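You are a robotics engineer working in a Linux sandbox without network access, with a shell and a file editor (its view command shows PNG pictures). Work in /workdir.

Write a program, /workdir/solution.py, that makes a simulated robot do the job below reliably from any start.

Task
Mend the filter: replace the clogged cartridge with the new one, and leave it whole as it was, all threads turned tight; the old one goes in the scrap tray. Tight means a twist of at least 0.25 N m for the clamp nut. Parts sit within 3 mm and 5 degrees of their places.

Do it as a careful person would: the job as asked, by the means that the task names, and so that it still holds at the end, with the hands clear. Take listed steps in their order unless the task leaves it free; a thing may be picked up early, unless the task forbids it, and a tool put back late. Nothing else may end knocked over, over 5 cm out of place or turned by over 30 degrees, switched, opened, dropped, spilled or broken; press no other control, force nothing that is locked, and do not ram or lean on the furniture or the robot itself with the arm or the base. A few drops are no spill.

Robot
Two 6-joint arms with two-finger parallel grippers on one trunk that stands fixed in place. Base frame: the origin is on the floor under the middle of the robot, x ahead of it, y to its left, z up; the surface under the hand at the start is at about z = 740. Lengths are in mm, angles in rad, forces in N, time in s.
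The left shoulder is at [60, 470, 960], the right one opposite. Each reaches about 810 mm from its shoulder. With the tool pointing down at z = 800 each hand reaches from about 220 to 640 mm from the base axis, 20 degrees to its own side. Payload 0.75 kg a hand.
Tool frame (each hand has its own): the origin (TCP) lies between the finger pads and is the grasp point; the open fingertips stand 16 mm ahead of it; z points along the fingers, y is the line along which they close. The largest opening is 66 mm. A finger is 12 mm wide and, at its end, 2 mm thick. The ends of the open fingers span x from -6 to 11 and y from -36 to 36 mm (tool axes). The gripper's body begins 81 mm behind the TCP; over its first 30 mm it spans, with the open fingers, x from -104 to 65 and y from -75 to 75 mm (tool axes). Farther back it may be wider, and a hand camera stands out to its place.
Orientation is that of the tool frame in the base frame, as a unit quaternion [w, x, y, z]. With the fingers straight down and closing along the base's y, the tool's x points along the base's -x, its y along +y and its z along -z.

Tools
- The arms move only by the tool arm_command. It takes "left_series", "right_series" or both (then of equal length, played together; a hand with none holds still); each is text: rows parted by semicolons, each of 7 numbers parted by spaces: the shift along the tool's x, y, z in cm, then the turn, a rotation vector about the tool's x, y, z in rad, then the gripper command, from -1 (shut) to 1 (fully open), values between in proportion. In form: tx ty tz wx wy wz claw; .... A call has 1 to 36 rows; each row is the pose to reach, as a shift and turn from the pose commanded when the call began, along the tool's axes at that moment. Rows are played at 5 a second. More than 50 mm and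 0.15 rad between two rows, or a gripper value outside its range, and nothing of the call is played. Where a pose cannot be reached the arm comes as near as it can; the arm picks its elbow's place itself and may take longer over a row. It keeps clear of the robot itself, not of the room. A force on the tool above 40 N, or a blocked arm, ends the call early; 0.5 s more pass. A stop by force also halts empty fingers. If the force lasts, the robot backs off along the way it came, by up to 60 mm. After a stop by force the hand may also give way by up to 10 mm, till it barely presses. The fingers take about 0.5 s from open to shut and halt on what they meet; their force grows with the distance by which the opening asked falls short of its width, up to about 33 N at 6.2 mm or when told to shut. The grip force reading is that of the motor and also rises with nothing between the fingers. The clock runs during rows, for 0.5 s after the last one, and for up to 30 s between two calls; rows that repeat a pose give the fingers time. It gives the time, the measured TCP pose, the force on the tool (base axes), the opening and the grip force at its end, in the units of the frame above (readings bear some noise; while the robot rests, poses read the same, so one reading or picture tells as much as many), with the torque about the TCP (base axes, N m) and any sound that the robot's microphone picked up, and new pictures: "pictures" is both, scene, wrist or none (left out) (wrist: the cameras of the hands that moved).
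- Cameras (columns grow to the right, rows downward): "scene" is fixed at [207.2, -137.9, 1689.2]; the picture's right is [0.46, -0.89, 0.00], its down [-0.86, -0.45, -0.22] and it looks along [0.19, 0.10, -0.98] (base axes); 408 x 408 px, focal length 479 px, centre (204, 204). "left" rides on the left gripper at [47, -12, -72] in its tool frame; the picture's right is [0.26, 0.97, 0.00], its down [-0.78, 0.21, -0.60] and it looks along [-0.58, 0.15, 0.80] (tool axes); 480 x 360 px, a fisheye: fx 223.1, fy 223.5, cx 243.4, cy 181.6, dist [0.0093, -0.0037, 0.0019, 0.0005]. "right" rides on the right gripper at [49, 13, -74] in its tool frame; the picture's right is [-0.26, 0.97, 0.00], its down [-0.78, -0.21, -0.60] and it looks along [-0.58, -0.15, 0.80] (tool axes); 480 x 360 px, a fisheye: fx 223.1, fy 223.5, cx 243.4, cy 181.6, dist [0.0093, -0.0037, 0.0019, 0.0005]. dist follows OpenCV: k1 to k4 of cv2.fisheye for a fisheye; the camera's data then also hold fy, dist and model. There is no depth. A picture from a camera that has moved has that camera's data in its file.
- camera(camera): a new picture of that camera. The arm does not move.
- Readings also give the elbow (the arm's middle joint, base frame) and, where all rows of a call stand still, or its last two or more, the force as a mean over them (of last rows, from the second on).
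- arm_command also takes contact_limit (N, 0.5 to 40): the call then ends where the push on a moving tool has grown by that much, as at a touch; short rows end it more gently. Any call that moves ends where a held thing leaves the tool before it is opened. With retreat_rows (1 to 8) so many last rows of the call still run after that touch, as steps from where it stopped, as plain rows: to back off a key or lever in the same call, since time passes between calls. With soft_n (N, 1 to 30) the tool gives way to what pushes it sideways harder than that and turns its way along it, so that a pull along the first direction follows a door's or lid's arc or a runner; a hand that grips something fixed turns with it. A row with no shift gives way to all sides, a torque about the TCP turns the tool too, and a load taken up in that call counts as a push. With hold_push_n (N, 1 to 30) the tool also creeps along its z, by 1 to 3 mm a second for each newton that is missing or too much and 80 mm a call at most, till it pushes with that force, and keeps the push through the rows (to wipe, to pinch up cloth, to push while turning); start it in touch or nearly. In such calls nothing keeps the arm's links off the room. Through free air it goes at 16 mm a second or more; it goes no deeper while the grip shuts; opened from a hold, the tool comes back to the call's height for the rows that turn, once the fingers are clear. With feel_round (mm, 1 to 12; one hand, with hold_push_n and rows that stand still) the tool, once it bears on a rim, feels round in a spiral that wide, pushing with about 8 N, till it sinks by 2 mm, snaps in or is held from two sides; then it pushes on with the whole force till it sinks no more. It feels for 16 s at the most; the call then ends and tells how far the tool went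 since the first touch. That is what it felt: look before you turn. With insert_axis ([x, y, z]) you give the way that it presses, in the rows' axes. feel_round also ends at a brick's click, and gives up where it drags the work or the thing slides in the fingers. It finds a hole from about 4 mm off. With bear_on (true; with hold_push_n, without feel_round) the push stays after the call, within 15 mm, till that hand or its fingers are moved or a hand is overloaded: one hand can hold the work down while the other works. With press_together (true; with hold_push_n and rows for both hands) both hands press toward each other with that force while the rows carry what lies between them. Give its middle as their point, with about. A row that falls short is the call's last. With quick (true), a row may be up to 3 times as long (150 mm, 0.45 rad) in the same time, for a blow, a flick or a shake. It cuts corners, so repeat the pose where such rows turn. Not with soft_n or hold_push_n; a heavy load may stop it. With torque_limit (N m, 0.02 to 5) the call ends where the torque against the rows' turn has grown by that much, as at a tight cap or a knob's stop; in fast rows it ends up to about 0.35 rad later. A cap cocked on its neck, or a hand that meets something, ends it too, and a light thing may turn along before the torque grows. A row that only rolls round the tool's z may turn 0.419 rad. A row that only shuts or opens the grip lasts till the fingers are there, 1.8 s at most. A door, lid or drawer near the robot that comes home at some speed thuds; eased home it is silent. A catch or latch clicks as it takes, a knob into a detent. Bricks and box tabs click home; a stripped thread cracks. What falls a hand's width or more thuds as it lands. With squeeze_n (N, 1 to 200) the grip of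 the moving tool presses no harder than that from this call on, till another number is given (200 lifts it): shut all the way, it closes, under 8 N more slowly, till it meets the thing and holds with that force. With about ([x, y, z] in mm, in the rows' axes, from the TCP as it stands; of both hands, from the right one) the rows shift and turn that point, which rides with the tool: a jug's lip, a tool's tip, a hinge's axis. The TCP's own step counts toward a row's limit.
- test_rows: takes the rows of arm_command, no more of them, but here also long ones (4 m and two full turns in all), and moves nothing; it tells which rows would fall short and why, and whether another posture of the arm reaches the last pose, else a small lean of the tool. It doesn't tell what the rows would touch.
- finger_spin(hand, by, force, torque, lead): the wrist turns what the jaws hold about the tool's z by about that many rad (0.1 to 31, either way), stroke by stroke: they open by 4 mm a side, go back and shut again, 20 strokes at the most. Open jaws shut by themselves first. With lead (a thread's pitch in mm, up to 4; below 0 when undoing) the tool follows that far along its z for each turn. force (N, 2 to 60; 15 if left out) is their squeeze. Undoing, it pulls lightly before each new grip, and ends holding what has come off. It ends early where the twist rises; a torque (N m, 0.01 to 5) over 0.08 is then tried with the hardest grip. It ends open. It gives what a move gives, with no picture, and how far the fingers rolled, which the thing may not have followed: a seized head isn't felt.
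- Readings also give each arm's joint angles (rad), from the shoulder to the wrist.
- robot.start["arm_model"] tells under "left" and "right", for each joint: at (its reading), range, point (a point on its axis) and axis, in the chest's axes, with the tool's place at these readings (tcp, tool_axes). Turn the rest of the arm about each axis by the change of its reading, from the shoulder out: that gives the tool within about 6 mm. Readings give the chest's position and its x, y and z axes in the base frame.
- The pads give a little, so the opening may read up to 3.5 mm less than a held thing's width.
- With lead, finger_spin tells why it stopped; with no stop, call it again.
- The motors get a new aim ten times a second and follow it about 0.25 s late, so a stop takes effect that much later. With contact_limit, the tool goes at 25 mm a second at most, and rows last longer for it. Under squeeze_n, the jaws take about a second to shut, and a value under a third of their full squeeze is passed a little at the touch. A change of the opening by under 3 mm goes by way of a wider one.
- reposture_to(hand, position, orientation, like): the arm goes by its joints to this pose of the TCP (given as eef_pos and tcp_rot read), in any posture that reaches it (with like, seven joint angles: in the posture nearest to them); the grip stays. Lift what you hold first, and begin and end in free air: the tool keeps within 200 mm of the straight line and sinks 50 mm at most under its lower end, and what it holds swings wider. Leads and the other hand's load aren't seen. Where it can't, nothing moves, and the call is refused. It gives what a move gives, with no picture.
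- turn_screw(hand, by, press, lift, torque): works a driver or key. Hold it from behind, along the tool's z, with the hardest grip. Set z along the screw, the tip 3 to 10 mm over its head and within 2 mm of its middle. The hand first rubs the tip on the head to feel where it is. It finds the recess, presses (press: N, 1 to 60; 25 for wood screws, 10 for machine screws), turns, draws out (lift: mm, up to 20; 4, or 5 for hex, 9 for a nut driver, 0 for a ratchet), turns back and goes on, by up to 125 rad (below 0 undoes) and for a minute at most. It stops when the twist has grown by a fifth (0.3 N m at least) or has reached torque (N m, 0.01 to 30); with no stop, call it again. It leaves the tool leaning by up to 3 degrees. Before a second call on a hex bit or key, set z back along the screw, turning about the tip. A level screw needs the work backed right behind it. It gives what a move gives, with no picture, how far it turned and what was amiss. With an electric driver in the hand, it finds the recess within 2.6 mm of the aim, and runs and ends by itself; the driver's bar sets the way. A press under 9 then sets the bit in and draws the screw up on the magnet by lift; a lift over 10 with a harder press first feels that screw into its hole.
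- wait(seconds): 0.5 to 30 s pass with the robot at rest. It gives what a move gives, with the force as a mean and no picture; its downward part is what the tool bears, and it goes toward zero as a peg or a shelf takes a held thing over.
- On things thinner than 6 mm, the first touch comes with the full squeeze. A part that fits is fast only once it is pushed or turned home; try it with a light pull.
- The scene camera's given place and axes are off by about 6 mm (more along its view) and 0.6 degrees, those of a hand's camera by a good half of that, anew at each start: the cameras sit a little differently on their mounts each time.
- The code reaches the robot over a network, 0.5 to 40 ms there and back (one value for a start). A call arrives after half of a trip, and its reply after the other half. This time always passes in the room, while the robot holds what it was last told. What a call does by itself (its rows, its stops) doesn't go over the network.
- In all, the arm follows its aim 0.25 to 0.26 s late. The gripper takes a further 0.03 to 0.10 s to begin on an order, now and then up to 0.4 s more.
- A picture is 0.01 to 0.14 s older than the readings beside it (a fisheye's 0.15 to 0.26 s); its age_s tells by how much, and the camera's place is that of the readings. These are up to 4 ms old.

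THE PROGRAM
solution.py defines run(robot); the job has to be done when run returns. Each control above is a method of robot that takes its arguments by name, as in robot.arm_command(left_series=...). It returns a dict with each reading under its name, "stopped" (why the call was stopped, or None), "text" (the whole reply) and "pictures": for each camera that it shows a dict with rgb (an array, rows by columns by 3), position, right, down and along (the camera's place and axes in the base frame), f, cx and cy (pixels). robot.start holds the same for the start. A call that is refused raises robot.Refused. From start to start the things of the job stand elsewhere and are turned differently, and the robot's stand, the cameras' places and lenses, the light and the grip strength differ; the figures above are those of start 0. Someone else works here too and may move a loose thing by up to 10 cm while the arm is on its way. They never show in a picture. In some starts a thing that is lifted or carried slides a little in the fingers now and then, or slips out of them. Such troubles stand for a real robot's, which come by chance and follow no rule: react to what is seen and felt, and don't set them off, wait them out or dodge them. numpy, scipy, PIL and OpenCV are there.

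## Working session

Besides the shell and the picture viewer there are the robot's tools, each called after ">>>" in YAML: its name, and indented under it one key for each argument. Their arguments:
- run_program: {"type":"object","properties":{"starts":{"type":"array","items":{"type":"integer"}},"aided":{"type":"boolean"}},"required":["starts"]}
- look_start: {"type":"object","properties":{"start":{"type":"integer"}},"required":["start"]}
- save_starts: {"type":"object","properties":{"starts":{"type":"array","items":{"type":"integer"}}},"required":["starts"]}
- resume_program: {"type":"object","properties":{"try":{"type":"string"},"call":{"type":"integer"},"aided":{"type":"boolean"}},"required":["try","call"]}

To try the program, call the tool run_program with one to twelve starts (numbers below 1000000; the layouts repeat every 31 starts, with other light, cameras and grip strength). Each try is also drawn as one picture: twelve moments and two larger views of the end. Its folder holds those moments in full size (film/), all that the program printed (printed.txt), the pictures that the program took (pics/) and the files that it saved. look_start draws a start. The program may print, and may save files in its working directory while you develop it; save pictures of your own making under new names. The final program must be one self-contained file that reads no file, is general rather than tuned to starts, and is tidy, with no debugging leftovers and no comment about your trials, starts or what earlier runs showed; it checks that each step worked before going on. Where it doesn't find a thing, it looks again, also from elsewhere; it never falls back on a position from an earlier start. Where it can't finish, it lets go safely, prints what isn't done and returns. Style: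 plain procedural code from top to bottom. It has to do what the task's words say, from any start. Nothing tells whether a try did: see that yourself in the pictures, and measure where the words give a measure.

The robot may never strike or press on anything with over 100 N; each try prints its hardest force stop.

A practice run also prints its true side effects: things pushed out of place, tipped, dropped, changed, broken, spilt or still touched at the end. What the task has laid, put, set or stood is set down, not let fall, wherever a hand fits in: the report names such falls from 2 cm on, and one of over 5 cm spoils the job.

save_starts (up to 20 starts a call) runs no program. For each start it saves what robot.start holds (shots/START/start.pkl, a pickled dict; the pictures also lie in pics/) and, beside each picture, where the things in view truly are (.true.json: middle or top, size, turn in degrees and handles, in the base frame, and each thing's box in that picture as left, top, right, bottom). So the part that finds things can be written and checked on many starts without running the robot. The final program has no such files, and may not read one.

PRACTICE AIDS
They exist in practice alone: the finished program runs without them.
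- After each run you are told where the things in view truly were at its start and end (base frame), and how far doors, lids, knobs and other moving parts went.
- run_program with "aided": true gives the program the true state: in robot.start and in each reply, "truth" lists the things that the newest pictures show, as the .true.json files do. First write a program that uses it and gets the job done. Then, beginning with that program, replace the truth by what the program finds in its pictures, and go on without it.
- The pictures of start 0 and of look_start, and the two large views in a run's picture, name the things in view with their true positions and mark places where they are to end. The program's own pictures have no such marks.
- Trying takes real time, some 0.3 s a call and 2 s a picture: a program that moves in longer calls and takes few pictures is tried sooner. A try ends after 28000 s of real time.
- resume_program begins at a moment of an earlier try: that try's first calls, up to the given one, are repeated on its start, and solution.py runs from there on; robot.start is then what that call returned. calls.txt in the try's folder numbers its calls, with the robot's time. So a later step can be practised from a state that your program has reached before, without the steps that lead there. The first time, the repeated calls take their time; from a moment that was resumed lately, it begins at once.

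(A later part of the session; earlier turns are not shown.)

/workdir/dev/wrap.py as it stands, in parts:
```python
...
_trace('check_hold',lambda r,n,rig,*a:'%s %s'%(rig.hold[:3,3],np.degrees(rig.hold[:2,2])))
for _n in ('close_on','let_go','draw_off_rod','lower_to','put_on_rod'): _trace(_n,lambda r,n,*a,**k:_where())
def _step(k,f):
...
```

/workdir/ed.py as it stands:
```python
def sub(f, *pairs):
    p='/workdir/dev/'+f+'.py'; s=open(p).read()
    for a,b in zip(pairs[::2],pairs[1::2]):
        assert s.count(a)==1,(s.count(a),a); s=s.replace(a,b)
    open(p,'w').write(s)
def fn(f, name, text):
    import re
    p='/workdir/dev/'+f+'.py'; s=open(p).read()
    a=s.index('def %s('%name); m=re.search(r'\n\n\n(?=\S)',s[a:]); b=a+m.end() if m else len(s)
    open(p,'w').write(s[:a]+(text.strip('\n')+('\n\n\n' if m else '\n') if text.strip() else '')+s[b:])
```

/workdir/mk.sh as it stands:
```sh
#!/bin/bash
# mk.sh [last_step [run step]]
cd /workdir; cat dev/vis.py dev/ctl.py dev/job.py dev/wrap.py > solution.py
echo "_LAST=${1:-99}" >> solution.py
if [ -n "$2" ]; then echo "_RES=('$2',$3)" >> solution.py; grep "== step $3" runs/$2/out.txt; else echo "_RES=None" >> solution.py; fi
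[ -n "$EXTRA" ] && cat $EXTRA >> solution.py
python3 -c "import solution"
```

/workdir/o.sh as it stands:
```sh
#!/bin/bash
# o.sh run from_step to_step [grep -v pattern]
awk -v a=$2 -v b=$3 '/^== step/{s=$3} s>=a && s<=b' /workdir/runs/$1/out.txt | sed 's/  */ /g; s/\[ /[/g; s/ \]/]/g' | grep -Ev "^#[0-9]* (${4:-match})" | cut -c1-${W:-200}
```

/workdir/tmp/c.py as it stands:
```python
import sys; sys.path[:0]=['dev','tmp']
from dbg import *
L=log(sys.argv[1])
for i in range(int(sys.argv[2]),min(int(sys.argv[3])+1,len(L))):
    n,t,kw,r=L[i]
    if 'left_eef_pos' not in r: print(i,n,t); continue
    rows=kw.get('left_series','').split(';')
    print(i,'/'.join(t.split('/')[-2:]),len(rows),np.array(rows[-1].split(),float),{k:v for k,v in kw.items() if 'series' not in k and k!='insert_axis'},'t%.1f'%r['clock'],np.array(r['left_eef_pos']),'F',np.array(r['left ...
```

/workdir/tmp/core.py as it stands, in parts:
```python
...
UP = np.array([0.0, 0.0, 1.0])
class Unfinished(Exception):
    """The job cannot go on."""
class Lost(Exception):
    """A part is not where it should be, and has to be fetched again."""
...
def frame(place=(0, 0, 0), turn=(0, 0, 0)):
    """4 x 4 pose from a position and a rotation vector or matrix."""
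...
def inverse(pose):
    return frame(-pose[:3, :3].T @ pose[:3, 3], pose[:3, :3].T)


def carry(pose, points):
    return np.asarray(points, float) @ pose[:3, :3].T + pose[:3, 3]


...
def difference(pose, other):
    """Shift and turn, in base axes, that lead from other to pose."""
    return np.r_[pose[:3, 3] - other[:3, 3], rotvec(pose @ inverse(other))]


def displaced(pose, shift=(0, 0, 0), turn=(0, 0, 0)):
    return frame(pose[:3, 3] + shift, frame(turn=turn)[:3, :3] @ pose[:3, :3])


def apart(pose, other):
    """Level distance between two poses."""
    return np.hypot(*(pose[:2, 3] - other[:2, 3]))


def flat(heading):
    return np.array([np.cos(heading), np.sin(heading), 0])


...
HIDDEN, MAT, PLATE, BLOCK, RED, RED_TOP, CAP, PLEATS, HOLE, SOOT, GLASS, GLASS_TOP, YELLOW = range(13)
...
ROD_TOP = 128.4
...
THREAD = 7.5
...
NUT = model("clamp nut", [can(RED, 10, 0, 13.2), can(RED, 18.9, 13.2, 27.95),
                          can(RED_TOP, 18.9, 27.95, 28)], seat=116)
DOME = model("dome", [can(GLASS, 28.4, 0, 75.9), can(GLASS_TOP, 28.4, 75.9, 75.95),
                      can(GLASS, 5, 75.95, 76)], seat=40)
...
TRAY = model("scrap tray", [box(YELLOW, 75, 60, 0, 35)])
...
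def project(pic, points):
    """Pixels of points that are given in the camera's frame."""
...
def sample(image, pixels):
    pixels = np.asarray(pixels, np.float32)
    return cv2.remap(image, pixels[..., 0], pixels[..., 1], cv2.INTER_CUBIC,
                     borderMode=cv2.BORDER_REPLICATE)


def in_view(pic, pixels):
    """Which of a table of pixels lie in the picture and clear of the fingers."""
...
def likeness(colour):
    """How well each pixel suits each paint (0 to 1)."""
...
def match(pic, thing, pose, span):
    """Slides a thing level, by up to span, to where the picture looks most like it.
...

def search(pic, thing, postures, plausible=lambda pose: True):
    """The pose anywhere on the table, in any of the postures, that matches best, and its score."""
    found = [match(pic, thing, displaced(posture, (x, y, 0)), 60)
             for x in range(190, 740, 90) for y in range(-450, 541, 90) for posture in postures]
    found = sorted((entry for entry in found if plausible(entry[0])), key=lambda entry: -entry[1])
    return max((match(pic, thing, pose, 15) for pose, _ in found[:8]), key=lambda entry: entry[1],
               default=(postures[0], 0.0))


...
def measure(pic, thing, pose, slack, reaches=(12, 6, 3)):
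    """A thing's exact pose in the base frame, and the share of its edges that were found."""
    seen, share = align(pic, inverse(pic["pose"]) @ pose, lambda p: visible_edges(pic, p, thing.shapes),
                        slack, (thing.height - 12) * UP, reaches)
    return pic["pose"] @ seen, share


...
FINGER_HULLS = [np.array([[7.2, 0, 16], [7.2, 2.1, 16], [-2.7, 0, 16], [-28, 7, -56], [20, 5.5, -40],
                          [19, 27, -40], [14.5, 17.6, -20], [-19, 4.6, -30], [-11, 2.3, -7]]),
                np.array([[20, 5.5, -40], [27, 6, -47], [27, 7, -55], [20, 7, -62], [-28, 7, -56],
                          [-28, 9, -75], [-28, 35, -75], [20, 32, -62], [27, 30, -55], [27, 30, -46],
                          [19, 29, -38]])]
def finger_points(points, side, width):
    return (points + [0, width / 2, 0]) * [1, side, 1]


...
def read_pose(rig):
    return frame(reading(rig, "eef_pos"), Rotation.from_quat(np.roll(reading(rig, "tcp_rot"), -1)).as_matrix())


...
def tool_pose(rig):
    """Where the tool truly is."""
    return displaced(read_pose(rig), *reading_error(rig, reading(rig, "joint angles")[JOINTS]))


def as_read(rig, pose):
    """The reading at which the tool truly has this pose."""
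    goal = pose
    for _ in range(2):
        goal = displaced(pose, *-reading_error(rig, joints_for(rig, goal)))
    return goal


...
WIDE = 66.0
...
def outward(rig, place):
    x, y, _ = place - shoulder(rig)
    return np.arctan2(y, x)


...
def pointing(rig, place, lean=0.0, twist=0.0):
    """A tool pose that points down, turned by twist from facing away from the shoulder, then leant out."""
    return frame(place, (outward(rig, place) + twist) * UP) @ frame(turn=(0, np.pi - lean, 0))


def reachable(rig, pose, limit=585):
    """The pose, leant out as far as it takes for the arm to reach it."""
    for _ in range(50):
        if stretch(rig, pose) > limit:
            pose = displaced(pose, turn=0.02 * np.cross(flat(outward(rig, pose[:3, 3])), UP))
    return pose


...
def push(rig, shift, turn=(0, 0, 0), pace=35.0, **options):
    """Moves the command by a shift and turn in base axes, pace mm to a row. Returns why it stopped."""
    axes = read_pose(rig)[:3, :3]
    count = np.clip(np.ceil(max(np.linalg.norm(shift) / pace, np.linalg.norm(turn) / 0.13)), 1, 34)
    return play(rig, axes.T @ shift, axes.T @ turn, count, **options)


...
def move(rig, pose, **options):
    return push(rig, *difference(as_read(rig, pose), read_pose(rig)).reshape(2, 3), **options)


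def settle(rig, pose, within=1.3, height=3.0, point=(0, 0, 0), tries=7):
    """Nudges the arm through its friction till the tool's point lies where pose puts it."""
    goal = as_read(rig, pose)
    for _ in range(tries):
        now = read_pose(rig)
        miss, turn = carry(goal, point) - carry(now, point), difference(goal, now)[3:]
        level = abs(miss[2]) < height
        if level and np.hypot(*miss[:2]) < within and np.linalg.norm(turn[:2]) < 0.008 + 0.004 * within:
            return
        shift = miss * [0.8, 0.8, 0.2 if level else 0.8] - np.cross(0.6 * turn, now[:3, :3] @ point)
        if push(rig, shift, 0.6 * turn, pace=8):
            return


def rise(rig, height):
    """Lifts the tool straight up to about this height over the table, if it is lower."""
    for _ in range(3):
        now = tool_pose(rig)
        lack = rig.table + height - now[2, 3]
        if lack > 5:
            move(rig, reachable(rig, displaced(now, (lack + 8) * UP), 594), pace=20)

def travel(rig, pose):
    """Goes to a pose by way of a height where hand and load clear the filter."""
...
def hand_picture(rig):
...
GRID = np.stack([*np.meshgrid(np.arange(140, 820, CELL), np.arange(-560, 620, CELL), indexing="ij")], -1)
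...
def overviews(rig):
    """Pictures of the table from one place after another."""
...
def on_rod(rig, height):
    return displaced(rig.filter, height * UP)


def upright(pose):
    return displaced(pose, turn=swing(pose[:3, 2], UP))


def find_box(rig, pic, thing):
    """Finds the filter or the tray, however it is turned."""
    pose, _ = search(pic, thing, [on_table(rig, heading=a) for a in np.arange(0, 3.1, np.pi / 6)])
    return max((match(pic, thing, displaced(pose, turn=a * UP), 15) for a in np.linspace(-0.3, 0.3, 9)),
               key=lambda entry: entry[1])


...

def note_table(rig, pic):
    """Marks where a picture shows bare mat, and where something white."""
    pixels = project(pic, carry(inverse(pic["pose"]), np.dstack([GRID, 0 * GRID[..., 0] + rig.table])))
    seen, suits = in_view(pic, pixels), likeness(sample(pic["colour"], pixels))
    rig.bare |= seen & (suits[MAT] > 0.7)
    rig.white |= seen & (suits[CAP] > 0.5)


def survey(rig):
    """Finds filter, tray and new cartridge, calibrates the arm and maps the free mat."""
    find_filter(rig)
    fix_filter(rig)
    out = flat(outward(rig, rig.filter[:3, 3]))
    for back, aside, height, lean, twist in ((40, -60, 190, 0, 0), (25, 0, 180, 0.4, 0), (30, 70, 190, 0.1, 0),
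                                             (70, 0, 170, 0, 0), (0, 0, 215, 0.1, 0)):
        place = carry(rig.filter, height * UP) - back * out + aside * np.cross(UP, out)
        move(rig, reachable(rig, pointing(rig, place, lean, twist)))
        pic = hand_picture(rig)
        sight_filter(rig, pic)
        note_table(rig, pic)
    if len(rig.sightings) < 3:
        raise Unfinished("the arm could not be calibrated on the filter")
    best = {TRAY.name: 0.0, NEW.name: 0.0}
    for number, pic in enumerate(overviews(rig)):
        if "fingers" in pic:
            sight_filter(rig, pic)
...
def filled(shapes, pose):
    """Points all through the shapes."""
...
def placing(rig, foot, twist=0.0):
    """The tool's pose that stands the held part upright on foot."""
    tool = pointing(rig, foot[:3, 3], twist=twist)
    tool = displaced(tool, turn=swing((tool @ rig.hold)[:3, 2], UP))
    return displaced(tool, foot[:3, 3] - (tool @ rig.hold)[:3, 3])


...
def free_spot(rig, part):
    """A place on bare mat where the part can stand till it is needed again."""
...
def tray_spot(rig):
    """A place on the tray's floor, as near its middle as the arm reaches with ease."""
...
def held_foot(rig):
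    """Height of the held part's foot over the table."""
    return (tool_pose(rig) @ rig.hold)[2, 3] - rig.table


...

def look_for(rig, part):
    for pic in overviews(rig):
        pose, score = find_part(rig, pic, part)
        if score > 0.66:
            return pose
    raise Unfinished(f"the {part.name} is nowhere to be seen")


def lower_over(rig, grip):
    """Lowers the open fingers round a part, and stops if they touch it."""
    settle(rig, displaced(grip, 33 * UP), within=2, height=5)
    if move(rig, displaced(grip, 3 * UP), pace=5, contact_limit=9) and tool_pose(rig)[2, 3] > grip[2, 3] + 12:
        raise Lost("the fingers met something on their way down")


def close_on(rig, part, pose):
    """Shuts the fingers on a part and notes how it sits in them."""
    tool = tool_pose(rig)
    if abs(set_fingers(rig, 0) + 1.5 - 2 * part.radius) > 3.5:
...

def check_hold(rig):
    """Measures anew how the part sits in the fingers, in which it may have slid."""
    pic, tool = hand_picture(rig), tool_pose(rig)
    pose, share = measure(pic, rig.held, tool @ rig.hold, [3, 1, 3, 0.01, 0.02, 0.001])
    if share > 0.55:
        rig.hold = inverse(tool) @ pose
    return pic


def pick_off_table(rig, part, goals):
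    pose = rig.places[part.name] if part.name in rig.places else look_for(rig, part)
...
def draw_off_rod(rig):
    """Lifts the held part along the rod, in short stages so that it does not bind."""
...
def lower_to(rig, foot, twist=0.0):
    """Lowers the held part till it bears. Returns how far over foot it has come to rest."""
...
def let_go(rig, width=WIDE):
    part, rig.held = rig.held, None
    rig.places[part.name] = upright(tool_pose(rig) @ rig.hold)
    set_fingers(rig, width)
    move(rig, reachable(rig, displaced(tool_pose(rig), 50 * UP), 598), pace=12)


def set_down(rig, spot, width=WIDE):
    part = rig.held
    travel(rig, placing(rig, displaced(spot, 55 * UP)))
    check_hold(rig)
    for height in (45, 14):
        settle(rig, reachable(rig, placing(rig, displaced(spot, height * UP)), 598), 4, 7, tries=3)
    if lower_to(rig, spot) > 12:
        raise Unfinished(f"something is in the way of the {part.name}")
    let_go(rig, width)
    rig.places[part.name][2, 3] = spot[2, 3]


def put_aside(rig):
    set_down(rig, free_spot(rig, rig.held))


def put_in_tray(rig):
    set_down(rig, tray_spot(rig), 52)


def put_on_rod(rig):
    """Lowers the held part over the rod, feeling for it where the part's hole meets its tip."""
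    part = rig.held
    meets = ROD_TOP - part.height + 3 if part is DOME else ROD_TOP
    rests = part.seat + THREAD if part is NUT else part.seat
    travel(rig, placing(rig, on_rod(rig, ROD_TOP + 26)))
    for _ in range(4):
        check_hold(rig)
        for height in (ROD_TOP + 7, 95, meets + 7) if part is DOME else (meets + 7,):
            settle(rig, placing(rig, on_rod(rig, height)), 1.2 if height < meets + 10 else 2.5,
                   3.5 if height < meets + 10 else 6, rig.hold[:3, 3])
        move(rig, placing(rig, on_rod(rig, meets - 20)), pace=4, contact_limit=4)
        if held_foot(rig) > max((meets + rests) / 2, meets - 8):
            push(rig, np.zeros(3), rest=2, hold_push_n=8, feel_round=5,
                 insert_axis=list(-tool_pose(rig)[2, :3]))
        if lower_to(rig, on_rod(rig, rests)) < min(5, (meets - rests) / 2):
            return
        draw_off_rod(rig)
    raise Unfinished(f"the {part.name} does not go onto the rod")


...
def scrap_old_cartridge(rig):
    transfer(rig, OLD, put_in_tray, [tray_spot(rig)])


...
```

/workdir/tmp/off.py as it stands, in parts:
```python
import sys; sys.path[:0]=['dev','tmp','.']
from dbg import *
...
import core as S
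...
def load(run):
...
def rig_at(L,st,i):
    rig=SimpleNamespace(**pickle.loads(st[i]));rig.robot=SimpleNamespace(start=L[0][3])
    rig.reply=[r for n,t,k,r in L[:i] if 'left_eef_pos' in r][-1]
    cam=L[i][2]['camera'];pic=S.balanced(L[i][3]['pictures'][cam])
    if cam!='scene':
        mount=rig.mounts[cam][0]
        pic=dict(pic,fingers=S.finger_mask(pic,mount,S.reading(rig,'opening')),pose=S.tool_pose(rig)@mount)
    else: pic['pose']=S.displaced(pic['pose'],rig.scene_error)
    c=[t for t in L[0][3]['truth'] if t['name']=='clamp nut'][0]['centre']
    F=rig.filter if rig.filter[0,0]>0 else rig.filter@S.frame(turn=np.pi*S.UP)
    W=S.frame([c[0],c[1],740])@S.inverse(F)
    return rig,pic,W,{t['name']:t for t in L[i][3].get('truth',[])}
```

```bash
cd /workdir; cp -r dev dev_015; cat > tmp/e1.py <<'E'
import sys; sys.path.insert(0,'/workdir')
from ed import *
fn('ctl','settle','''
def settle(rig, pose, within=1.3, height=3.0, point=(0, 0, 0), tries=7):
    """Nudges the arm through its friction till the tool's point lies where pose puts it."""
    goal = as_read(rig, pose)
    for _ in range(tries):
        now = read_pose(rig)
        miss, turn = carry(goal, point) - carry(now, point), difference(goal, now)[3:]
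        level = abs(miss[2]) < height
        if level and np.hypot(*miss[:2]) < within and np.linalg.norm(turn[:2]) < 0.008 + 0.004 * within:
            return
        if nudge(rig, goal, point, miss[2] * (0.2 if level else 0.8)):
            return


def nudge(rig, goal, point, climb):
    """Takes out most of the level miss of the tool's point from the reading goal, and climbs."""
    now = read_pose(rig)
    turn = 0.6 * difference(goal, now)[3:]
    shift = (carry(goal, point) - carry(now, point)) * [0.8, 0.8, 0] + climb * UP
    return push(rig, shift - np.cross(turn, now[:3, :3] @ point), turn, pace=8)
''')
fn('job','lower_over','''
def lower_over(rig, grip):
    """Lowers the open fingers round a part. A touch counts only if it recurs, as friction mimics one."""
    settle(rig, displaced(grip, 33 * UP), within=2, height=5)
    for _ in range(3):
        touched = move(rig, displaced(grip, 3 * UP), pace=5, contact_limit=9)
        if not touched or tool_pose(rig)[2, 3] < grip[2, 3] + 11:
            return
    raise Lost("the fingers met something on their way down")
''')
fn('job','set_down','''
def set_down(rig, spot, width=WIDE):
    """Stands the held part on a spot close under it. Returns whether it came to bear there."""
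    part = rig.held
    for height in (45, 14):
        settle(rig, reachable(rig, placing(rig, displaced(spot, height * UP)), 598), 4, 7, tries=3)
    if lower_to(rig, spot) > 9:
        return False
    let_go(rig, width)
    rig.places[part.name][2, 3] = spot[2, 3]
    return True
''')
fn('job','put_aside','''
def put_aside(rig):
    """Parks the held part on a spot that a last look shows to be bare."""
    for _ in range(6):
        spot = free_spot(rig, rig.held)
        travel(rig, placing(rig, displaced(spot, 90 * UP + 35 * flat(outward(rig, spot[:3, 3])))))
        seen, suits = table_colours(rig, check_hold(rig))
        near = np.linalg.norm(GRID - spot[:2, 3], axis=-1) < 42
        if np.sum(near & seen & (suits[MAT] < 0.3)) < 3:
            move(rig, placing(rig, displaced(spot, 75 * UP)))
            if set_down(rig, spot):
                return
        rig.bare &= ~near
    raise Unfinished(f"there is no room to put the {rig.held.name} down")
''')
fn('job','put_in_tray','''
def put_in_tray(rig):
    """Stands the held cartridge in the tray, which is measured anew from close above."""
    for _ in range(6):
        planned = rig.places[TRAY.name]
        travel(rig, placing(rig, displaced(tray_spot(rig), 60 * UP)))
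        pic = check_hold(rig)
        pose, score = best_of(match(pic, TRAY, displaced(planned, turn=a * UP), 110)
                              for a in np.linspace(-0.6, 0.6, 9))
        pose, share = measure(pic, TRAY, pose, [15, 15, 1, 0.005, 0.005, 0.2], (20, 12, 6, 3))
        if score < 0.45 or share < 0.5:
            rig.places[TRAY.name] = look_for(rig, TRAY)
            continue
        rig.places[TRAY.name] = upright(pose)
        if apart(pose, planned) < 25 and set_down(rig, tray_spot(rig), 52):
            return
    raise Unfinished("the clogged cartridge cannot be stood in the tray")
''')
fn('job','look_for','''
def look_for(rig, thing):
    for pic in overviews(rig):
        pose, score = (find_box if thing is TRAY else find_part)(rig, pic, thing)
        if score > 0.66:
            return pose
    raise Unfinished(f"the {thing.name} is nowhere to be seen")
''')
fn('job','note_table','''
def table_colours(rig, pic):
    """Which cells of the table a picture shows, and how they suit each paint."""
    pixels = project(pic, carry(inverse(pic["pose"]), np.dstack([GRID, 0 * GRID[..., 0] + rig.table])))
    return in_view(pic, pixels), likeness(sample(pic["colour"], pixels))


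def note_table(rig, pic):
    """Marks where a picture shows bare mat, and where something white."""
    seen, suits = table_colours(rig, pic)
    rig.bare |= seen & (suits[MAT] > 0.7)
    rig.white |= seen & (suits[CAP] > 0.5)
''')
fn('job','check_hold','''
def check_hold(rig):
    """Measures anew how the part sits in the fingers. Returns the picture with the part masked."""
    pic, tool = hand_picture(rig), tool_pose(rig)
    pose, share = measure(pic, rig.held, tool @ rig.hold, [3, 1, 3, 0.01, 0.02, 0.001])
    if share > 0.55:
        rig.hold = inverse(tool) @ pose
    body = filled(rig.held.shapes, inverse(pic["pose"]) @ tool @ rig.hold)
    return dict(pic, fingers=pic["fingers"] | hull_mask(pic, [body]))
''')
fn('job','put_on_rod','''
def ease_down(rig, hole, depth):
    """Lowers the held part's foot to depth in small steps that keep its hole on the rod's line."""
    for _ in range(int(held_foot(rig) - depth + 9) // 3):
        nudge(rig, as_read(rig, placing(rig, on_rod(rig, held_foot(rig)))), hole, -3)
        if held_foot(rig) < depth:
            return True
    return False


def press_down(rig, turn=0.0, **options):
    push(rig, np.zeros(3), turn * UP, rest=2, insert_axis=list(-tool_pose(rig)[2, :3]), **options)


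def put_on_rod(rig):
    """Lowers the held part over the rod, feeling for it where the part's hole meets its tip."""
    part = rig.held
    hole_height = part.height - 3 if part is DOME else 0
    meets = ROD_TOP - hole_height
    rests = part.seat + THREAD if part is NUT else part.seat
    entered = max((meets + rests) / 2, meets - 6)
    travel(rig, placing(rig, on_rod(rig, ROD_TOP + 26)))
    for _ in range(6):
        check_hold(rig)
        hole = carry(rig.hold, hole_height * UP)
        for height in (ROD_TOP + 7, 95, meets + 11) if part is DOME else (meets + 11,):
            settle(rig, placing(rig, on_rod(rig, height)), 2, 4, hole)
        if not ease_down(rig, hole, entered):
            press_down(rig, hold_push_n=8, feel_round=4)
        if held_foot(rig) < entered:
            gap = lower_to(rig, on_rod(rig, rests))
            if part is not NUT and gap > 1.5:
                for turn in (0.4, -0.4):
                    press_down(rig, turn, hold_push_n=6, about=list(hole))
                gap = lower_to(rig, on_rod(rig, rests))
            check_hold(rig)
            if gap < min(4, entered - rests):
                return
        draw_off_rod(rig)
    raise Unfinished(f"the {part.name} does not go onto the rod")
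''')
sub('job','''    return max((match(pic, thing, displaced(pose, turn=a * UP), 15) for a in np.linspace(-0.3, 0.3, 9)),
               key=lambda entry: entry[1])''','''    return best_of(match(pic, thing, displaced(pose, turn=a * UP), 15) for a in np.linspace(-0.3, 0.3, 9))''',
'''    for back, aside, height, lean, twist in ((40, -60, 190, 0, 0), (25, 0, 180, 0.4, 0), (30, 70, 190, 0.1, 0),
                                             (70, 0, 170, 0, 0), (0, 0, 215, 0.1, 0)):''',
'''    for back, aside, height, lean in ((40, -60, 190, 0), (25, 0, 180, 0.4), (30, 70, 190, 0.1),
                                      (70, 0, 170, 0), (0, 0, 215, 0.1)):''',
'pointing(rig, place, lean, twist)))\n        pic','pointing(rig, place, lean)))\n        pic',
'''put_in_tray, [tray_spot(rig)])''','''put_in_tray, [tray_spot(rig)])
    hand_picture(rig)''')
fn('vis','finger_mask','''
def hull_mask(pic, bodies):
    """The pixels covered by convex bodies, each given as points in the camera's frame."""
    mask = np.zeros(pic["rgb"].shape[:2], np.uint8)
    for points in bodies:
        cv2.fillConvexPoly(mask, cv2.convexHull(np.round(project(pic, points)).astype(np.int32)), 1)
    return cv2.dilate(mask, np.ones((5, 5), np.uint8))


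def finger_mask(pic, mount, width):
    bodies = [finger_points((hull[:, None] + hull[None]).reshape(-1, 3) / 2, side, width)
              for side in (-1, 1) for hull in FINGER_HULLS]
    return hull_mask(pic, [carry(inverse(mount), body) for body in bodies])
''')
sub('vis','''def search(pic''','''def best_of(findings):
    return max(findings, key=lambda finding: finding[1])


def search(pic''','''    return max((match(pic, thing, pose, 15) for pose, _ in found[:8]), key=lambda entry: entry[1],
               default=(postures[0], 0.0))''','''    return best_of([(postures[0], 0.0), *(match(pic, thing, pose, 15) for pose, _ in found[:8])])''')
sub('wrap',"'lower_to','put_on_rod')","'lower_to','put_on_rod','ease_down','press_down')")
E
python3 tmp/e1.py && ./mk.sh
```

```text
(no output)
```

>>> run_program:
  starts: [41,40,39,34,32,35,37,38,42,62,64,67]
  aided: true

```text
start 41: the program ran to its end; ended at 433 s after 332 calls; force stops 1, the hardest at 48 N; side effects: none; picture: runs/017_start41/film.png
truly, at the start (base frame, mm): new cartridge middle [463.0, 299.0, 770.0], turned 140.0 degrees; filter dome middle [465.0, 60.0, 818.0], turned -90.0 degrees; clamp nut middle [465.0, 60.0, 870.0], turned -90.0 degrees; clogged cartridge middle [465.0, 60.0, 818.0], turned -90.0 degrees; scrap top [465.0, -120.0, 744.0], turned -90.0 degrees; scrap tray middle [465.0, -120.0, 757.0], turned -90.0 degrees; green hose plug middle [300.0, 409.0, 748.0], turned 90.0 degrees; blue hose plug middle [340.0, 409.0, 748.0], turned 90.0 degrees; white hose plug middle [380.0, 409.0, 748.0], turned 90.0 degrees; red hose plug middle [420.0, 409.0, 748.0], turned 90.0 degrees; yellow hose plug middle [460.0, 409.0, 748.0], turned 90.0 degrees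; orange work t-shirt middle [409.0, -459.0, 782.0], its own corners (two of the hem, then the upper outer ends) [[454.0, -363.0, 742.0], [307.0, -430.0, 742.0], [314.0, -481.0, 753.0], [458.0, -425.0, 741.0]], the middle of its top edge [314.0, -498.0, 742.0], 13% lying open
truly, at the end (base frame, mm): new cartridge middle [466.0, 60.0, 818.0], turned 119.0 degrees; filter dome middle [465.0, 60.0, 818.0], turned -90.0 degrees; clamp nut middle [465.0, 60.0, 870.0], turned -159.0 degrees; clogged cartridge middle [428.0, -101.0, 774.0], turned -103.0 degrees; scrap top [465.0, -120.0, 744.0], turned -90.0 degrees; orange work t-shirt middle [409.0, -459.0, 782.0], its own corners (two of the hem, then the upper outer ends) [[454.0, -363.0, 742.0], [307.0, -430.0, 742.0], [314.0, -481.0, 753.0], [458.0, -425.0, 741.0]], the middle of its top edge [314.0, -498.0, 742.0], 13% lying open; blue hose plug middle [340.0, 409.0, 748.0], turned 90.0 degrees; white hose plug middle [380.0, 409.0, 748.0], turned 90.0 degrees; red hose plug middle [420.0, 409.0, 748.0], turned 90.0 degrees; yellow hose plug middle [460.0, 409.0, 748.0], turned 90.0 degrees
Trying again: the clogged cartridge slipped out of the fingers.
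Done: the filter is whole and tight, and the clogged cartridge is in the tray.

start 40: the program ran to its end; ended at 416 s after 319 calls; force stops 0; side effects: none; picture: runs/017_start40/film.png
truly, at the start (base frame, mm): new cartridge middle [303.0, 130.0, 770.0], turned 147.0 degrees; filter dome middle [415.0, 60.0, 818.0], turned -90.0 degrees; clamp nut middle [415.0, 60.0, 870.0], turned -90.0 degrees; clogged cartridge middle [415.0, 60.0, 818.0], turned -90.0 degrees; scrap top [415.0, -120.0, 744.0], turned -90.0 degrees; scrap tray middle [415.0, -120.0, 757.0], turned -90.0 degrees; white hose plug middle [330.0, 409.0, 748.0], turned 90.0 degrees; blue hose plug middle [290.0, 409.0, 748.0], turned 90.0 degrees; red hose plug middle [370.0, 409.0, 748.0], turned 90.0 degrees; green hose plug middle [250.0, 409.0, 748.0], turned 90.0 degrees; yellow hose plug middle [410.0, 409.0, 748.0], turned 90.0 degrees; filter leaflet middle [724.0, 192.0, 873.0], turned -92.0 degrees
truly, at the end (base frame, mm): new cartridge middle [415.0, 61.0, 818.0], turned 152.0 degrees; filter dome middle [415.0, 60.0, 818.0], turned -90.0 degrees; clamp nut middle [415.0, 60.0, 870.0], turned 91.0 degrees; clogged cartridge middle [376.0, -99.0, 774.0], turned -103.0 degrees; scrap top [415.0, -120.0, 744.0], turned -90.0 degrees; orange work t-shirt middle [359.0, -459.0, 782.0], its own corners (two of the hem, then the upper outer ends) [[404.0, -363.0, 742.0], [257.0, -430.0, 742.0], [264.0, -481.0, 753.0], [408.0, -425.0, 741.0]], the middle of its top edge [264.0, -498.0, 742.0], 13% lying open; red hose plug middle [370.0, 409.0, 748.0], turned 90.0 degrees; yellow hose plug middle [410.0, 409.0, 748.0], turned 90.0 degrees; scrap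 tray middle [415.0, -120.0, 757.0], turned -90.0 degrees
Done: the filter is whole and tight, and the clogged cartridge is in the tray.

start 39: the program ran to its end; ended at 406 s after 306 calls; force stops 0; side effects: none; picture: runs/017_start39/film.png
truly, at the start (base frame, mm): new cartridge middle [523.0, 199.0, 770.0], turned 44.0 degrees; filter dome middle [465.0, 60.0, 818.0], turned -90.0 degrees; clamp nut middle [465.0, 60.0, 870.0], turned -90.0 degrees; clogged cartridge middle [465.0, 60.0, 818.0], turned -90.0 degrees; scrap top [465.0, -120.0, 744.0], turned -90.0 degrees; scrap tray middle [465.0, -120.0, 757.0], turned -90.0 degrees; orange work t-shirt middle [409.0, -459.0, 782.0], its own corners (two of the hem, then the upper outer ends) [[454.0, -364.0, 742.0], [307.0, -430.0, 742.0], [314.0, -481.0, 753.0], [458.0, -425.0, 741.0]], the middle of its top edge [314.0, -498.0, 742.0], 13% lying open; green hose plug middle [300.0, 409.0, 748.0], turned 90.0 degrees
truly, at the end (base frame, mm): new cartridge middle [465.0, 60.0, 818.0], turned 27.0 degrees; filter dome middle [465.0, 60.0, 818.0], turned -90.0 degrees; clamp nut middle [465.0, 60.0, 870.0], turned -136.0 degrees; clogged cartridge middle [430.0, -102.0, 774.0], turned -102.0 degrees; scrap top [465.0, -120.0, 744.0], turned -90.0 degrees; orange work t-shirt middle [409.0, -459.0, 782.0], its own corners (two of the hem, then the upper outer ends) [[454.0, -364.0, 742.0], [307.0, -430.0, 742.0], [314.0, -481.0, 753.0], [458.0, -425.0, 741.0]], the middle of its top edge [314.0, -498.0, 742.0], 13% lying open; yellow hose plug middle [460.0, 409.0, 748.0], turned 90.0 degrees
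Done: the filter is whole and tight, and the clogged cartridge is in the tray.

start 34: the program ran to its end; ended at 435 s after 324 calls; force stops 0; side effects: none; picture: runs/017_start34/film.png
truly, at the start (base frame, mm): new cartridge middle [461.0, 250.0, 770.0], turned -98.0 degrees; filter dome middle [415.0, 60.0, 818.0], turned -90.0 degrees; clamp nut middle [415.0, 60.0, 870.0], turned -90.0 degrees; clogged cartridge middle [415.0, 60.0, 818.0], turned -90.0 degrees; scrap top [415.0, -120.0, 744.0], turned -90.0 degrees; scrap tray middle [415.0, -120.0, 757.0], turned -90.0 degrees; orange work t-shirt middle [359.0, -459.0, 782.0], its own corners (two of the hem, then the upper outer ends) [[404.0, -363.0, 742.0], [257.0, -430.0, 742.0], [264.0, -481.0, 753.0], [408.0, -425.0, 741.0]], the middle of its top edge [264.0, -498.0, 742.0], 13% lying open; blue hose plug middle [290.0, 409.0, 748.0], turned 90.0 degrees; white hose plug middle [330.0, 409.0, 748.0], turned 90.0 degrees; green hose plug middle [250.0, 409.0, 748.0], turned 90.0 degrees; red hose plug middle [370.0, 409.0, 748.0], turned 90.0 degrees
truly, at the end (base frame, mm): new cartridge middle [416.0, 59.0, 818.0], turned -125.0 degrees; filter dome middle [415.0, 60.0, 818.0], turned -90.0 degrees; clamp nut middle [415.0, 60.0, 870.0], turned -128.0 degrees; clogged cartridge middle [380.0, -97.0, 774.0], turned -105.0 degrees; scrap top [415.0, -120.0, 744.0], turned -90.0 degrees; orange work t-shirt middle [359.0, -459.0, 782.0], its own corners (two of the hem, then the upper outer ends) [[404.0, -363.0, 742.0], [257.0, -430.0, 742.0], [264.0, -481.0, 753.0], [408.0, -425.0, 741.0]], the middle of its top edge [264.0, -498.0, 742.0], 13% lying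 open; green hose plug middle [250.0, 409.0, 748.0], turned 90.0 degrees; blue hose plug middle [290.0, 409.0, 748.0], turned 90.0 degrees; white hose plug middle [330.0, 409.0, 748.0], turned 90.0 degrees; red hose plug middle [370.0, 409.0, 748.0], turned 90.0 degrees; yellow hose plug middle [410.0, 409.0, 748.0], turned 90.0 degrees; scrap tray middle [415.0, -120.0, 757.0], turned -90.0 degrees
Done: the filter is whole and tight, and the clogged cartridge is in the tray.

start 32: the program ran to its end; ended at 396 s after 296 calls; force stops 0; side effects: none; picture: runs/017_start32/film.png
truly, at the start (base frame, mm): new cartridge middle [294.0, 209.0, 770.0], turned 31.0 degrees; filter dome middle [415.0, 110.0, 818.0], turned -90.0 degrees; clamp nut middle [415.0, 110.0, 870.0], turned -90.0 degrees; clogged cartridge middle [415.0, 110.0, 818.0], turned -90.0 degrees; scrap top [415.0, -70.0, 744.0], turned -90.0 degrees; scrap tray middle [415.0, -70.0, 757.0], turned -90.0 degrees; orange work t-shirt middle [359.0, -409.0, 782.0], its own corners (two of the hem, then the upper outer ends) [[404.0, -314.0, 742.0], [257.0, -380.0, 742.0], [264.0, -431.0, 753.0], [408.0, -375.0, 741.0]], the middle of its top edge [264.0, -448.0, 742.0], 13% lying open; filter leaflet middle [637.0, 123.0, 873.0], turned -80.0 degrees; white hose plug middle [330.0, 459.0, 748.0], turned 90.0 degrees; blue hose plug middle [290.0, 459.0, 748.0], turned 90.0 degrees; red hose plug middle [370.0, 459.0, 748.0], turned 90.0 degrees; green hose plug middle [250.0, 459.0, 748.0], turned 90.0 degrees; yellow hose plug middle [410.0, 459.0, 748.0], turned 90.0 degrees
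truly, at the end (base frame, mm): new cartridge middle [415.0, 109.0, 818.0], turned 35.0 degrees; filter dome middle [416.0, 110.0, 818.0], turned -90.0 degrees; clamp nut middle [415.0, 110.0, 870.0], turned 75.0 degrees; clogged cartridge middle [404.0, -68.0, 774.0], turned -102.0 degrees; orange work t-shirt middle [359.0, -409.0, 782.0], its own corners (two of the hem, then the upper outer ends) [[404.0, -314.0, 742.0], [257.0, -380.0, 742.0], [264.0, -431.0, 753.0], [408.0, -375.0, 741.0]], the middle of its top edge [264.0, -448.0, 742.0], 13% lying open; green hose plug middle [250.0, 459.0, 748.0], turned 90.0 degrees; blue hose plug middle [290.0, 459.0, 748.0], turned 90.0 degrees; white hose plug middle [330.0, 459.0, 748.0], turned 90.0 degrees; red hose plug middle [370.0, 459.0, 748.0], turned 90.0 degrees; yellow hose plug middle [410.0, 459.0, 748.0], turned 90.0 degrees
Done: the filter is whole and tight, and the clogged cartridge is in the tray.

start 35: the program ran to its end; ended at 402 s after 313 calls; force stops 0; side effects: none; picture: runs/017_start35/film.png
truly, at the start (base frame, mm): new cartridge middle [456.0, 169.0, 770.0], turned 178.0 degrees; filter dome middle [415.0, 60.0, 818.0], turned -90.0 degrees; clamp nut middle [415.0, 60.0, 870.0], turned -90.0 degrees; clogged cartridge middle [415.0, 60.0, 818.0], turned -90.0 degrees; scrap top [415.0, -120.0, 744.0], turned -90.0 degrees; scrap tray middle [415.0, -120.0, 757.0], turned -90.0 degrees; white hose plug middle [330.0, 409.0, 748.0], turned 90.0 degrees; blue hose plug middle [290.0, 409.0, 748.0], turned 90.0 degrees; red hose plug middle [370.0, 409.0, 748.0], turned 90.0 degrees; green hose plug middle [250.0, 409.0, 748.0], turned 90.0 degrees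; yellow hose plug middle [410.0, 409.0, 748.0], turned 90.0 degrees; filter leaflet middle [666.0, 126.0, 873.0], turned -92.0 degrees; orange work t-shirt middle [359.0, -459.0, 782.0], its own corners (two of the hem, then the upper outer ends) [[404.0, -364.0, 742.0], [257.0, -430.0, 742.0], [264.0, -481.0, 753.0], [408.0, -425.0, 741.0]], the middle of its top edge [264.0, -498.0, 742.0], 13% lying open
truly, at the end (base frame, mm): new cartridge middle [415.0, 60.0, 818.0], turned -125.0 degrees; filter dome middle [415.0, 61.0, 818.0], turned -90.0 degrees; clamp nut middle [415.0, 60.0, 870.0], turned -137.0 degrees; clogged cartridge middle [377.0, -97.0, 774.0], turned -103.0 degrees; scrap top [415.0, -120.0, 744.0], turned -90.0 degrees; orange work t-shirt middle [359.0, -459.0, 782.0], its own corners (two of the hem, then the upper outer ends) [[404.0, -364.0, 742.0], [257.0, -430.0, 742.0], [264.0, -481.0, 753.0], [408.0, -425.0, 741.0]], the middle of its top edge [264.0, -498.0, 742.0], 13% lying open; red hose plug middle [370.0, 409.0, 748.0], turned 90.0 degrees; yellow hose plug middle [410.0, 409.0, 748.0], turned 90.0 degrees; scrap tray middle [415.0, -120.0, 757.0], turned -90.0 degrees
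Done: the filter is whole and tight, and the clogged cartridge is in the tray.

start 37: the program ran to its end; ended at 415 s after 314 calls; force stops 0; side effects: none; picture: runs/017_start37/film.png
truly, at the start (base frame, mm): new cartridge middle [490.0, 107.0, 770.0], turned 83.0 degrees; filter dome middle [415.0, 60.0, 818.0], turned -90.0 degrees; clamp nut middle [415.0, 60.0, 870.0], turned -90.0 degrees; clogged cartridge middle [415.0, 60.0, 818.0], turned -90.0 degrees; scrap top [415.0, -120.0, 744.0], turned -90.0 degrees; scrap tray middle [415.0, -120.0, 757.0], turned -90.0 degrees; white hose plug middle [330.0, 409.0, 748.0], turned 90.0 degrees; blue hose plug middle [290.0, 409.0, 748.0], turned 90.0 degrees; red hose plug middle [370.0, 409.0, 748.0], turned 90.0 degrees; green hose plug middle [250.0, 409.0, 748.0], turned 90.0 degrees; yellow hose plug middle [410.0, 409.0, 748.0], turned 90.0 degrees
truly, at the end (base frame, mm): new cartridge middle [415.0, 60.0, 818.0], turned -172.0 degrees; filter dome middle [415.0, 59.0, 818.0], turned -89.0 degrees; clamp nut middle [415.0, 60.0, 870.0], turned 96.0 degrees; clogged cartridge middle [381.0, -94.0, 774.0], turned -102.0 degrees; scrap top [415.0, -120.0, 744.0], turned -90.0 degrees; orange work t-shirt middle [359.0, -459.0, 782.0], its own corners (two of the hem, then the upper outer ends) [[404.0, -364.0, 742.0], [257.0, -430.0, 742.0], [264.0, -481.0, 753.0], [408.0, -425.0, 741.0]], the middle of its top edge [264.0, -498.0, 742.0], 13% lying open; white hose plug middle [330.0, 409.0, 748.0], turned 90.0 degrees; red hose plug middle [370.0, 409.0, 748.0], turned 90.0 degrees; yellow hose plug middle [410.0, 409.0, 748.0], turned 90.0 degrees; scrap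 tray middle [415.0, -120.0, 757.0], turned -90.0 degrees
Trying again: the new cartridge is not where it was.
Done: the filter is whole and tight, and the clogged cartridge is in the tray.

start 38: the program ran to its end; ended at 409 s after 302 calls; force stops 0; side effects: none; picture: runs/017_start38/film.png
truly, at the start (base frame, mm): new cartridge middle [531.0, 301.0, 770.0], turned -145.0 degrees; filter dome middle [465.0, 110.0, 818.0], turned -90.0 degrees; clamp nut middle [465.0, 110.0, 870.0], turned -90.0 degrees; clogged cartridge middle [465.0, 110.0, 818.0], turned -90.0 degrees; scrap top [465.0, -70.0, 744.0], turned -90.0 degrees; scrap tray middle [465.0, -70.0, 757.0], turned -90.0 degrees; orange work t-shirt middle [409.0, -409.0, 782.0], its own corners (two of the hem, then the upper outer ends) [[454.0, -313.0, 742.0], [307.0, -380.0, 742.0], [314.0, -431.0, 753.0], [458.0, -375.0, 741.0]], the middle of its top edge [314.0, -448.0, 742.0], 13% lying open
truly, at the end (base frame, mm): new cartridge middle [464.0, 111.0, 818.0], turned -167.0 degrees; filter dome middle [465.0, 111.0, 818.0], turned -90.0 degrees; clamp nut middle [465.0, 110.0, 870.0], turned -141.0 degrees; clogged cartridge middle [426.0, -48.0, 774.0], turned -101.0 degrees; scrap top [465.0, -70.0, 744.0], turned -90.0 degrees; orange work t-shirt middle [409.0, -409.0, 782.0], its own corners (two of the hem, then the upper outer ends) [[454.0, -313.0, 742.0], [307.0, -380.0, 742.0], [314.0, -431.0, 753.0], [458.0, -375.0, 741.0]], the middle of its top edge [314.0, -448.0, 742.0], 13% lying open; green hose plug middle [300.0, 459.0, 748.0], turned 90.0 degrees; blue hose plug middle [340.0, 459.0, 748.0], turned 90.0 degrees; white hose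 plug middle [380.0, 459.0, 748.0], turned 90.0 degrees; red hose plug middle [420.0, 459.0, 748.0], turned 90.0 degrees; yellow hose plug middle [460.0, 459.0, 748.0], turned 90.0 degrees
Done: the filter is whole and tight, and the clogged cartridge is in the tray.

start 42: the program ran to its end; ended at 386 s after 294 calls; force stops 0; side effects: none; picture: runs/017_start42/film.png
truly, at the start (base frame, mm): new cartridge middle [432.0, 185.0, 770.0], turned 23.0 degrees; filter dome middle [415.0, 60.0, 818.0], turned -90.0 degrees; clamp nut middle [415.0, 60.0, 870.0], turned -90.0 degrees; clogged cartridge middle [415.0, 60.0, 818.0], turned -90.0 degrees; scrap top [415.0, -120.0, 744.0], turned -90.0 degrees; scrap tray middle [415.0, -120.0, 757.0], turned -90.0 degrees; white hose plug middle [330.0, 409.0, 748.0], turned 90.0 degrees; blue hose plug middle [290.0, 409.0, 748.0], turned 90.0 degrees; red hose plug middle [370.0, 409.0, 748.0], turned 90.0 degrees; green hose plug middle [250.0, 409.0, 748.0], turned 90.0 degrees; yellow hose plug middle [410.0, 409.0, 748.0], turned 90.0 degrees
truly, at the end (base frame, mm): new cartridge middle [416.0, 60.0, 818.0], turned 57.0 degrees; filter dome middle [414.0, 60.0, 818.0], turned -90.0 degrees; clamp nut middle [415.0, 60.0, 870.0], turned 176.0 degrees; clogged cartridge middle [378.0, -98.0, 774.0], turned -103.0 degrees; scrap top [415.0, -120.0, 744.0], turned -90.0 degrees; orange work t-shirt middle [359.0, -459.0, 782.0], its own corners (two of the hem, then the upper outer ends) [[404.0, -364.0, 742.0], [257.0, -430.0, 742.0], [264.0, -481.0, 753.0], [408.0, -425.0, 741.0]], the middle of its top edge [264.0, -498.0, 742.0], 13% lying open; green hose plug middle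 [250.0, 409.0, 748.0], turned 90.0 degrees; red hose plug middle [370.0, 409.0, 748.0], turned 90.0 degrees; yellow hose plug middle [410.0, 409.0, 748.0], turned 90.0 degrees; scrap tray middle [415.0, -120.0, 757.0], turned -90.0 degrees
Done: the filter is whole and tight, and the clogged cartridge is in the tray.

start 62: the program ran to its end; ended at 409 s after 314 calls; force stops 0; side effects: none; picture: runs/017_start62/film.png
truly, at the start (base frame, mm): new cartridge middle [438.0, 131.0, 770.0], turned -7.0 degrees; filter dome middle [415.0, 10.0, 818.0], turned -90.0 degrees; clamp nut middle [415.0, 10.0, 870.0], turned -90.0 degrees; clogged cartridge middle [415.0, 10.0, 818.0], turned -90.0 degrees; scrap top [415.0, -170.0, 744.0], turned -90.0 degrees; scrap tray middle [415.0, -170.0, 757.0], turned -90.0 degrees; white hose plug middle [330.0, 359.0, 748.0], turned 90.0 degrees; red hose plug middle [370.0, 359.0, 748.0], turned 90.0 degrees; blue hose plug middle [290.0, 359.0, 748.0], turned 90.0 degrees; yellow hose plug middle [410.0, 359.0, 748.0], turned 90.0 degrees; green hose plug middle [250.0, 359.0, 748.0], turned 90.0 degrees; filter leaflet middle [702.0, 15.0, 873.0], turned -75.0 degrees; orange work t-shirt middle [359.0, -509.0, 782.0], its own corners (two of the hem, then the upper outer ends) [[404.0, -414.0, 742.0], [257.0, -480.0, 742.0], [264.0, -531.0, 753.0], [408.0, -475.0, 741.0]], the middle of its top edge [264.0, -548.0, 742.0], 13% lying open
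truly, at the end (base frame, mm): new cartridge middle [414.0, 11.0, 818.0], turned 28.0 degrees; filter dome middle [414.0, 11.0, 818.0], turned -89.0 degrees; clamp nut middle [415.0, 10.0, 870.0], turned -132.0 degrees; clogged cartridge middle [383.0, -148.0, 774.0], turned -102.0 degrees; scrap top [415.0, -170.0, 744.0], turned -90.0 degrees; green hose plug middle [250.0, 359.0, 748.0], turned 90.0 degrees; orange work t-shirt middle [359.0, -509.0, 782.0], its own corners (two of the hem, then the upper outer ends) [[404.0, -414.0, 742.0], [257.0, -480.0, 742.0], [264.0, -531.0, 753.0], [408.0, -475.0, 741.0]], the middle of its top edge [264.0, -548.0, 742.0], 13% lying open; scrap tray middle [415.0, -170.0, 757.0], turned -90.0 degrees
Done: the filter is whole and tight, and the clogged cartridge is in the tray.

start 64: the program ran to its end; ended at 427 s after 322 calls; force stops 0; side effects: none; picture: runs/017_start64/film.png
truly, at the start (base frame, mm): new cartridge middle [578.0, 136.0, 770.0], turned -170.0 degrees; filter dome middle [465.0, 110.0, 818.0], turned -90.0 degrees; clamp nut middle [465.0, 110.0, 870.0], turned -90.0 degrees; clogged cartridge middle [465.0, 110.0, 818.0], turned -90.0 degrees; scrap top [465.0, -70.0, 744.0], turned -90.0 degrees; scrap tray middle [465.0, -70.0, 757.0], turned -90.0 degrees; orange work t-shirt middle [409.0, -409.0, 782.0], its own corners (two of the hem, then the upper outer ends) [[454.0, -314.0, 742.0], [307.0, -380.0, 742.0], [314.0, -431.0, 753.0], [458.0, -375.0, 741.0]], the middle of its top edge [314.0, -448.0, 742.0], 13% lying open
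truly, at the end (base frame, mm): new cartridge middle [464.0, 111.0, 818.0], turned -177.0 degrees; filter dome middle [464.0, 110.0, 818.0], turned -93.0 degrees; clamp nut middle [465.0, 110.0, 870.0], turned 34.0 degrees; clogged cartridge middle [426.0, -48.0, 774.0], turned -101.0 degrees; scrap top [465.0, -70.0, 744.0], turned -90.0 degrees; orange work t-shirt middle [409.0, -409.0, 782.0], its own corners (two of the hem, then the upper outer ends) [[454.0, -314.0, 742.0], [307.0, -380.0, 742.0], [314.0, -431.0, 753.0], [458.0, -375.0, 741.0]], the middle of its top edge [314.0, -448.0, 742.0], 13% lying open; red hose plug middle [420.0, 459.0, 748.0], turned 90.0 degrees; yellow hose plug middle [460.0, 459.0, 748.0], turned 90.0 degrees
Trying again: the clamp nut is not where it was.
Done: the filter is whole and tight, and the clogged cartridge is in the tray.

start 67: the program ran to its end; ended at 393 s after 301 calls; force stops 0; side effects: none; picture: runs/017_start67/film.png
truly, at the start (base frame, mm): new cartridge middle [516.0, 50.0, 770.0], turned 53.0 degrees; filter dome middle [415.0, 110.0, 818.0], turned -90.0 degrees; clamp nut middle [415.0, 110.0, 870.0], turned -90.0 degrees; clogged cartridge middle [415.0, 110.0, 818.0], turned -90.0 degrees; scrap top [415.0, -70.0, 744.0], turned -90.0 degrees; scrap tray middle [415.0, -70.0, 757.0], turned -90.0 degrees; blue hose plug middle [290.0, 459.0, 748.0], turned 90.0 degrees; white hose plug middle [330.0, 459.0, 748.0], turned 90.0 degrees; orange work t-shirt middle [359.0, -409.0, 782.0], its own corners (two of the hem, then the upper outer ends) [[404.0, -313.0, 742.0], [257.0, -380.0, 742.0], [264.0, -431.0, 753.0], [408.0, -375.0, 741.0]], the middle of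 its top edge [264.0, -448.0, 742.0], 13% lying open; green hose plug middle [250.0, 459.0, 748.0], turned 90.0 degrees; red hose plug middle [370.0, 459.0, 748.0], turned 90.0 degrees; yellow hose plug middle [410.0, 459.0, 748.0], turned 90.0 degrees
truly, at the end (base frame, mm): new cartridge middle [416.0, 109.0, 818.0], turned 73.0 degrees; filter dome middle [415.0, 111.0, 818.0], turned -90.0 degrees; clamp nut middle [415.0, 110.0, 870.0], turned 175.0 degrees; clogged cartridge middle [405.0, -61.0, 774.0], turned -102.0 degrees; orange work t-shirt middle [359.0, -409.0, 782.0], its own corners (two of the hem, then the upper outer ends) [[404.0, -313.0, 742.0], [257.0, -380.0, 742.0], [264.0, -431.0, 753.0], [408.0, -375.0, 741.0]], the middle of its top edge [264.0, -448.0, 742.0], 13% lying open; green hose plug middle [250.0, 459.0, 748.0], turned 90.0 degrees; blue hose plug middle [290.0, 459.0, 748.0], turned 90.0 degrees; white hose plug middle [330.0, 459.0, 748.0], turned 90.0 degrees; red hose plug middle [370.0, 459.0, 748.0], turned 90.0 degrees; yellow hose plug middle [410.0, 459.0, 748.0], turned 90.0 degrees
Done: the filter is whole and tight, and the clogged cartridge is in the tray.
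```

```bash
cd /workdir; ./o.sh 017_start41 3 3 "match"; grep -n "force\|blocked" runs/017_start41/out.txt | cut -c1-250
```

```text
== step 3 scrap_old_cartridge call 129 t 173.4
#129 plan_grip lean 0.52 twist 0.00 stretch 477 cost 0
#134 settle n=2 miss [0.3 -0.8 -0.8 -0.1 0.5 0.2]
#139 settle n=4 miss [0.4 -0.8 2.8 -0.4 0.1 0.2]
#140 close_on t186 tcp [461.7 62.7 839.6] ax [19.2 -21.1] op 35.9 F [-0.2 0.2 1.7] foot [0.5 -1.5 48.7]
#143 draw_off_rod RAISED the clogged cartridge slipped out of the fingers t189 tcp [458.6 66.2 874.9] ax [18.2 -19.9] op 7.5 F [15.9 -15.5 -27.8] foot [-3.8 3. 83.8]
Trying again: the clogged cartridge slipped out of the fingers.
 #144 scrap_old_cartridge/transfer/set_fingers row 1: the force on the tool passed its limit at 48 N (the readings are from aft t190 tcp [459.9 66. 879.6] ax [18.6 -20.1] op 7.9 F [0. -0.2 0.5]
#146 plan_grip lean 0.52 twist 0.00 stretch 477 cost 0
#149 settle n=2 miss [0.5 -0.1 -2.1 0.3 0.3 -0.2]
#150 settle n=0 miss [-0.9 1. -2.1 0.2 0.2 -0.1]
#151 close_on t198 tcp [462.1 62.5 843.1] ax [19. -21.4] op 36.1 F [-1. 1.2 3.2] foot [-0.9 0.1 47.2]
#156 draw_off_rod t204 tcp [461.9 62. 951.6] ax [19.1 -21.4] op 36.1 F [0.6 -1.6 -1.9] foot [-1.1 -0.5 155.7]
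#160 measure 0.97 moved [1.4 -1.7 1.3 -0.6 -0.5 0.] clogged cartridge at [429.6 -97.5 841.9] ax [-0.9 1.5] err [0.6 -0.5 0.9] tilt 2
#160 check_hold [22. 0.2 50.4] [-28.1 -0.1]
#160 measure 1.00 moved [-1.3 -3.3 -1.3 -0. 0. 2.5] scrap tray at [466.4 -120.9 756.2] ax [0. 0.] err [1.4 -0.9 -0.8] tilt 0
#161 settle n=1 miss [0.3 -2.6 -0.6 -0.2 0.1 0.1]
#162 settle n=1 miss [-1.3 -0.4 -5.8 -0.4 0. -0.1]
 #163 lower_to/move/push row 8: touch t213 tcp [426.1 -96.3 799.2] ax [14.8 -24.8] op 36.1 F [-0.4 0.6 2.1] foot [-27.8 -163.2 4.5]
#163 lower_to t213 tcp [426.1 -96.3 799.2] ax [14.8 -24.8] op 36.1 F [-0.4 0.6 2.1] foot [-27.8 -163.2 4.5]
#165 let_go t216 tcp [421.5 -91.2 831.1] ax [13.4 -23.2] op 52.0 F [-0.3 0.2 -2.8]
69:   #144 scrap_old_cartridge/transfer/set_fingers row 1: the force on the tool passed its limit at 48 N (the readings are from aft  t190 tcp [459.9  66.  879.6] ax [ 18.6 -20.1] op 7.9 F [ 0.  -0.2  0.5]
```

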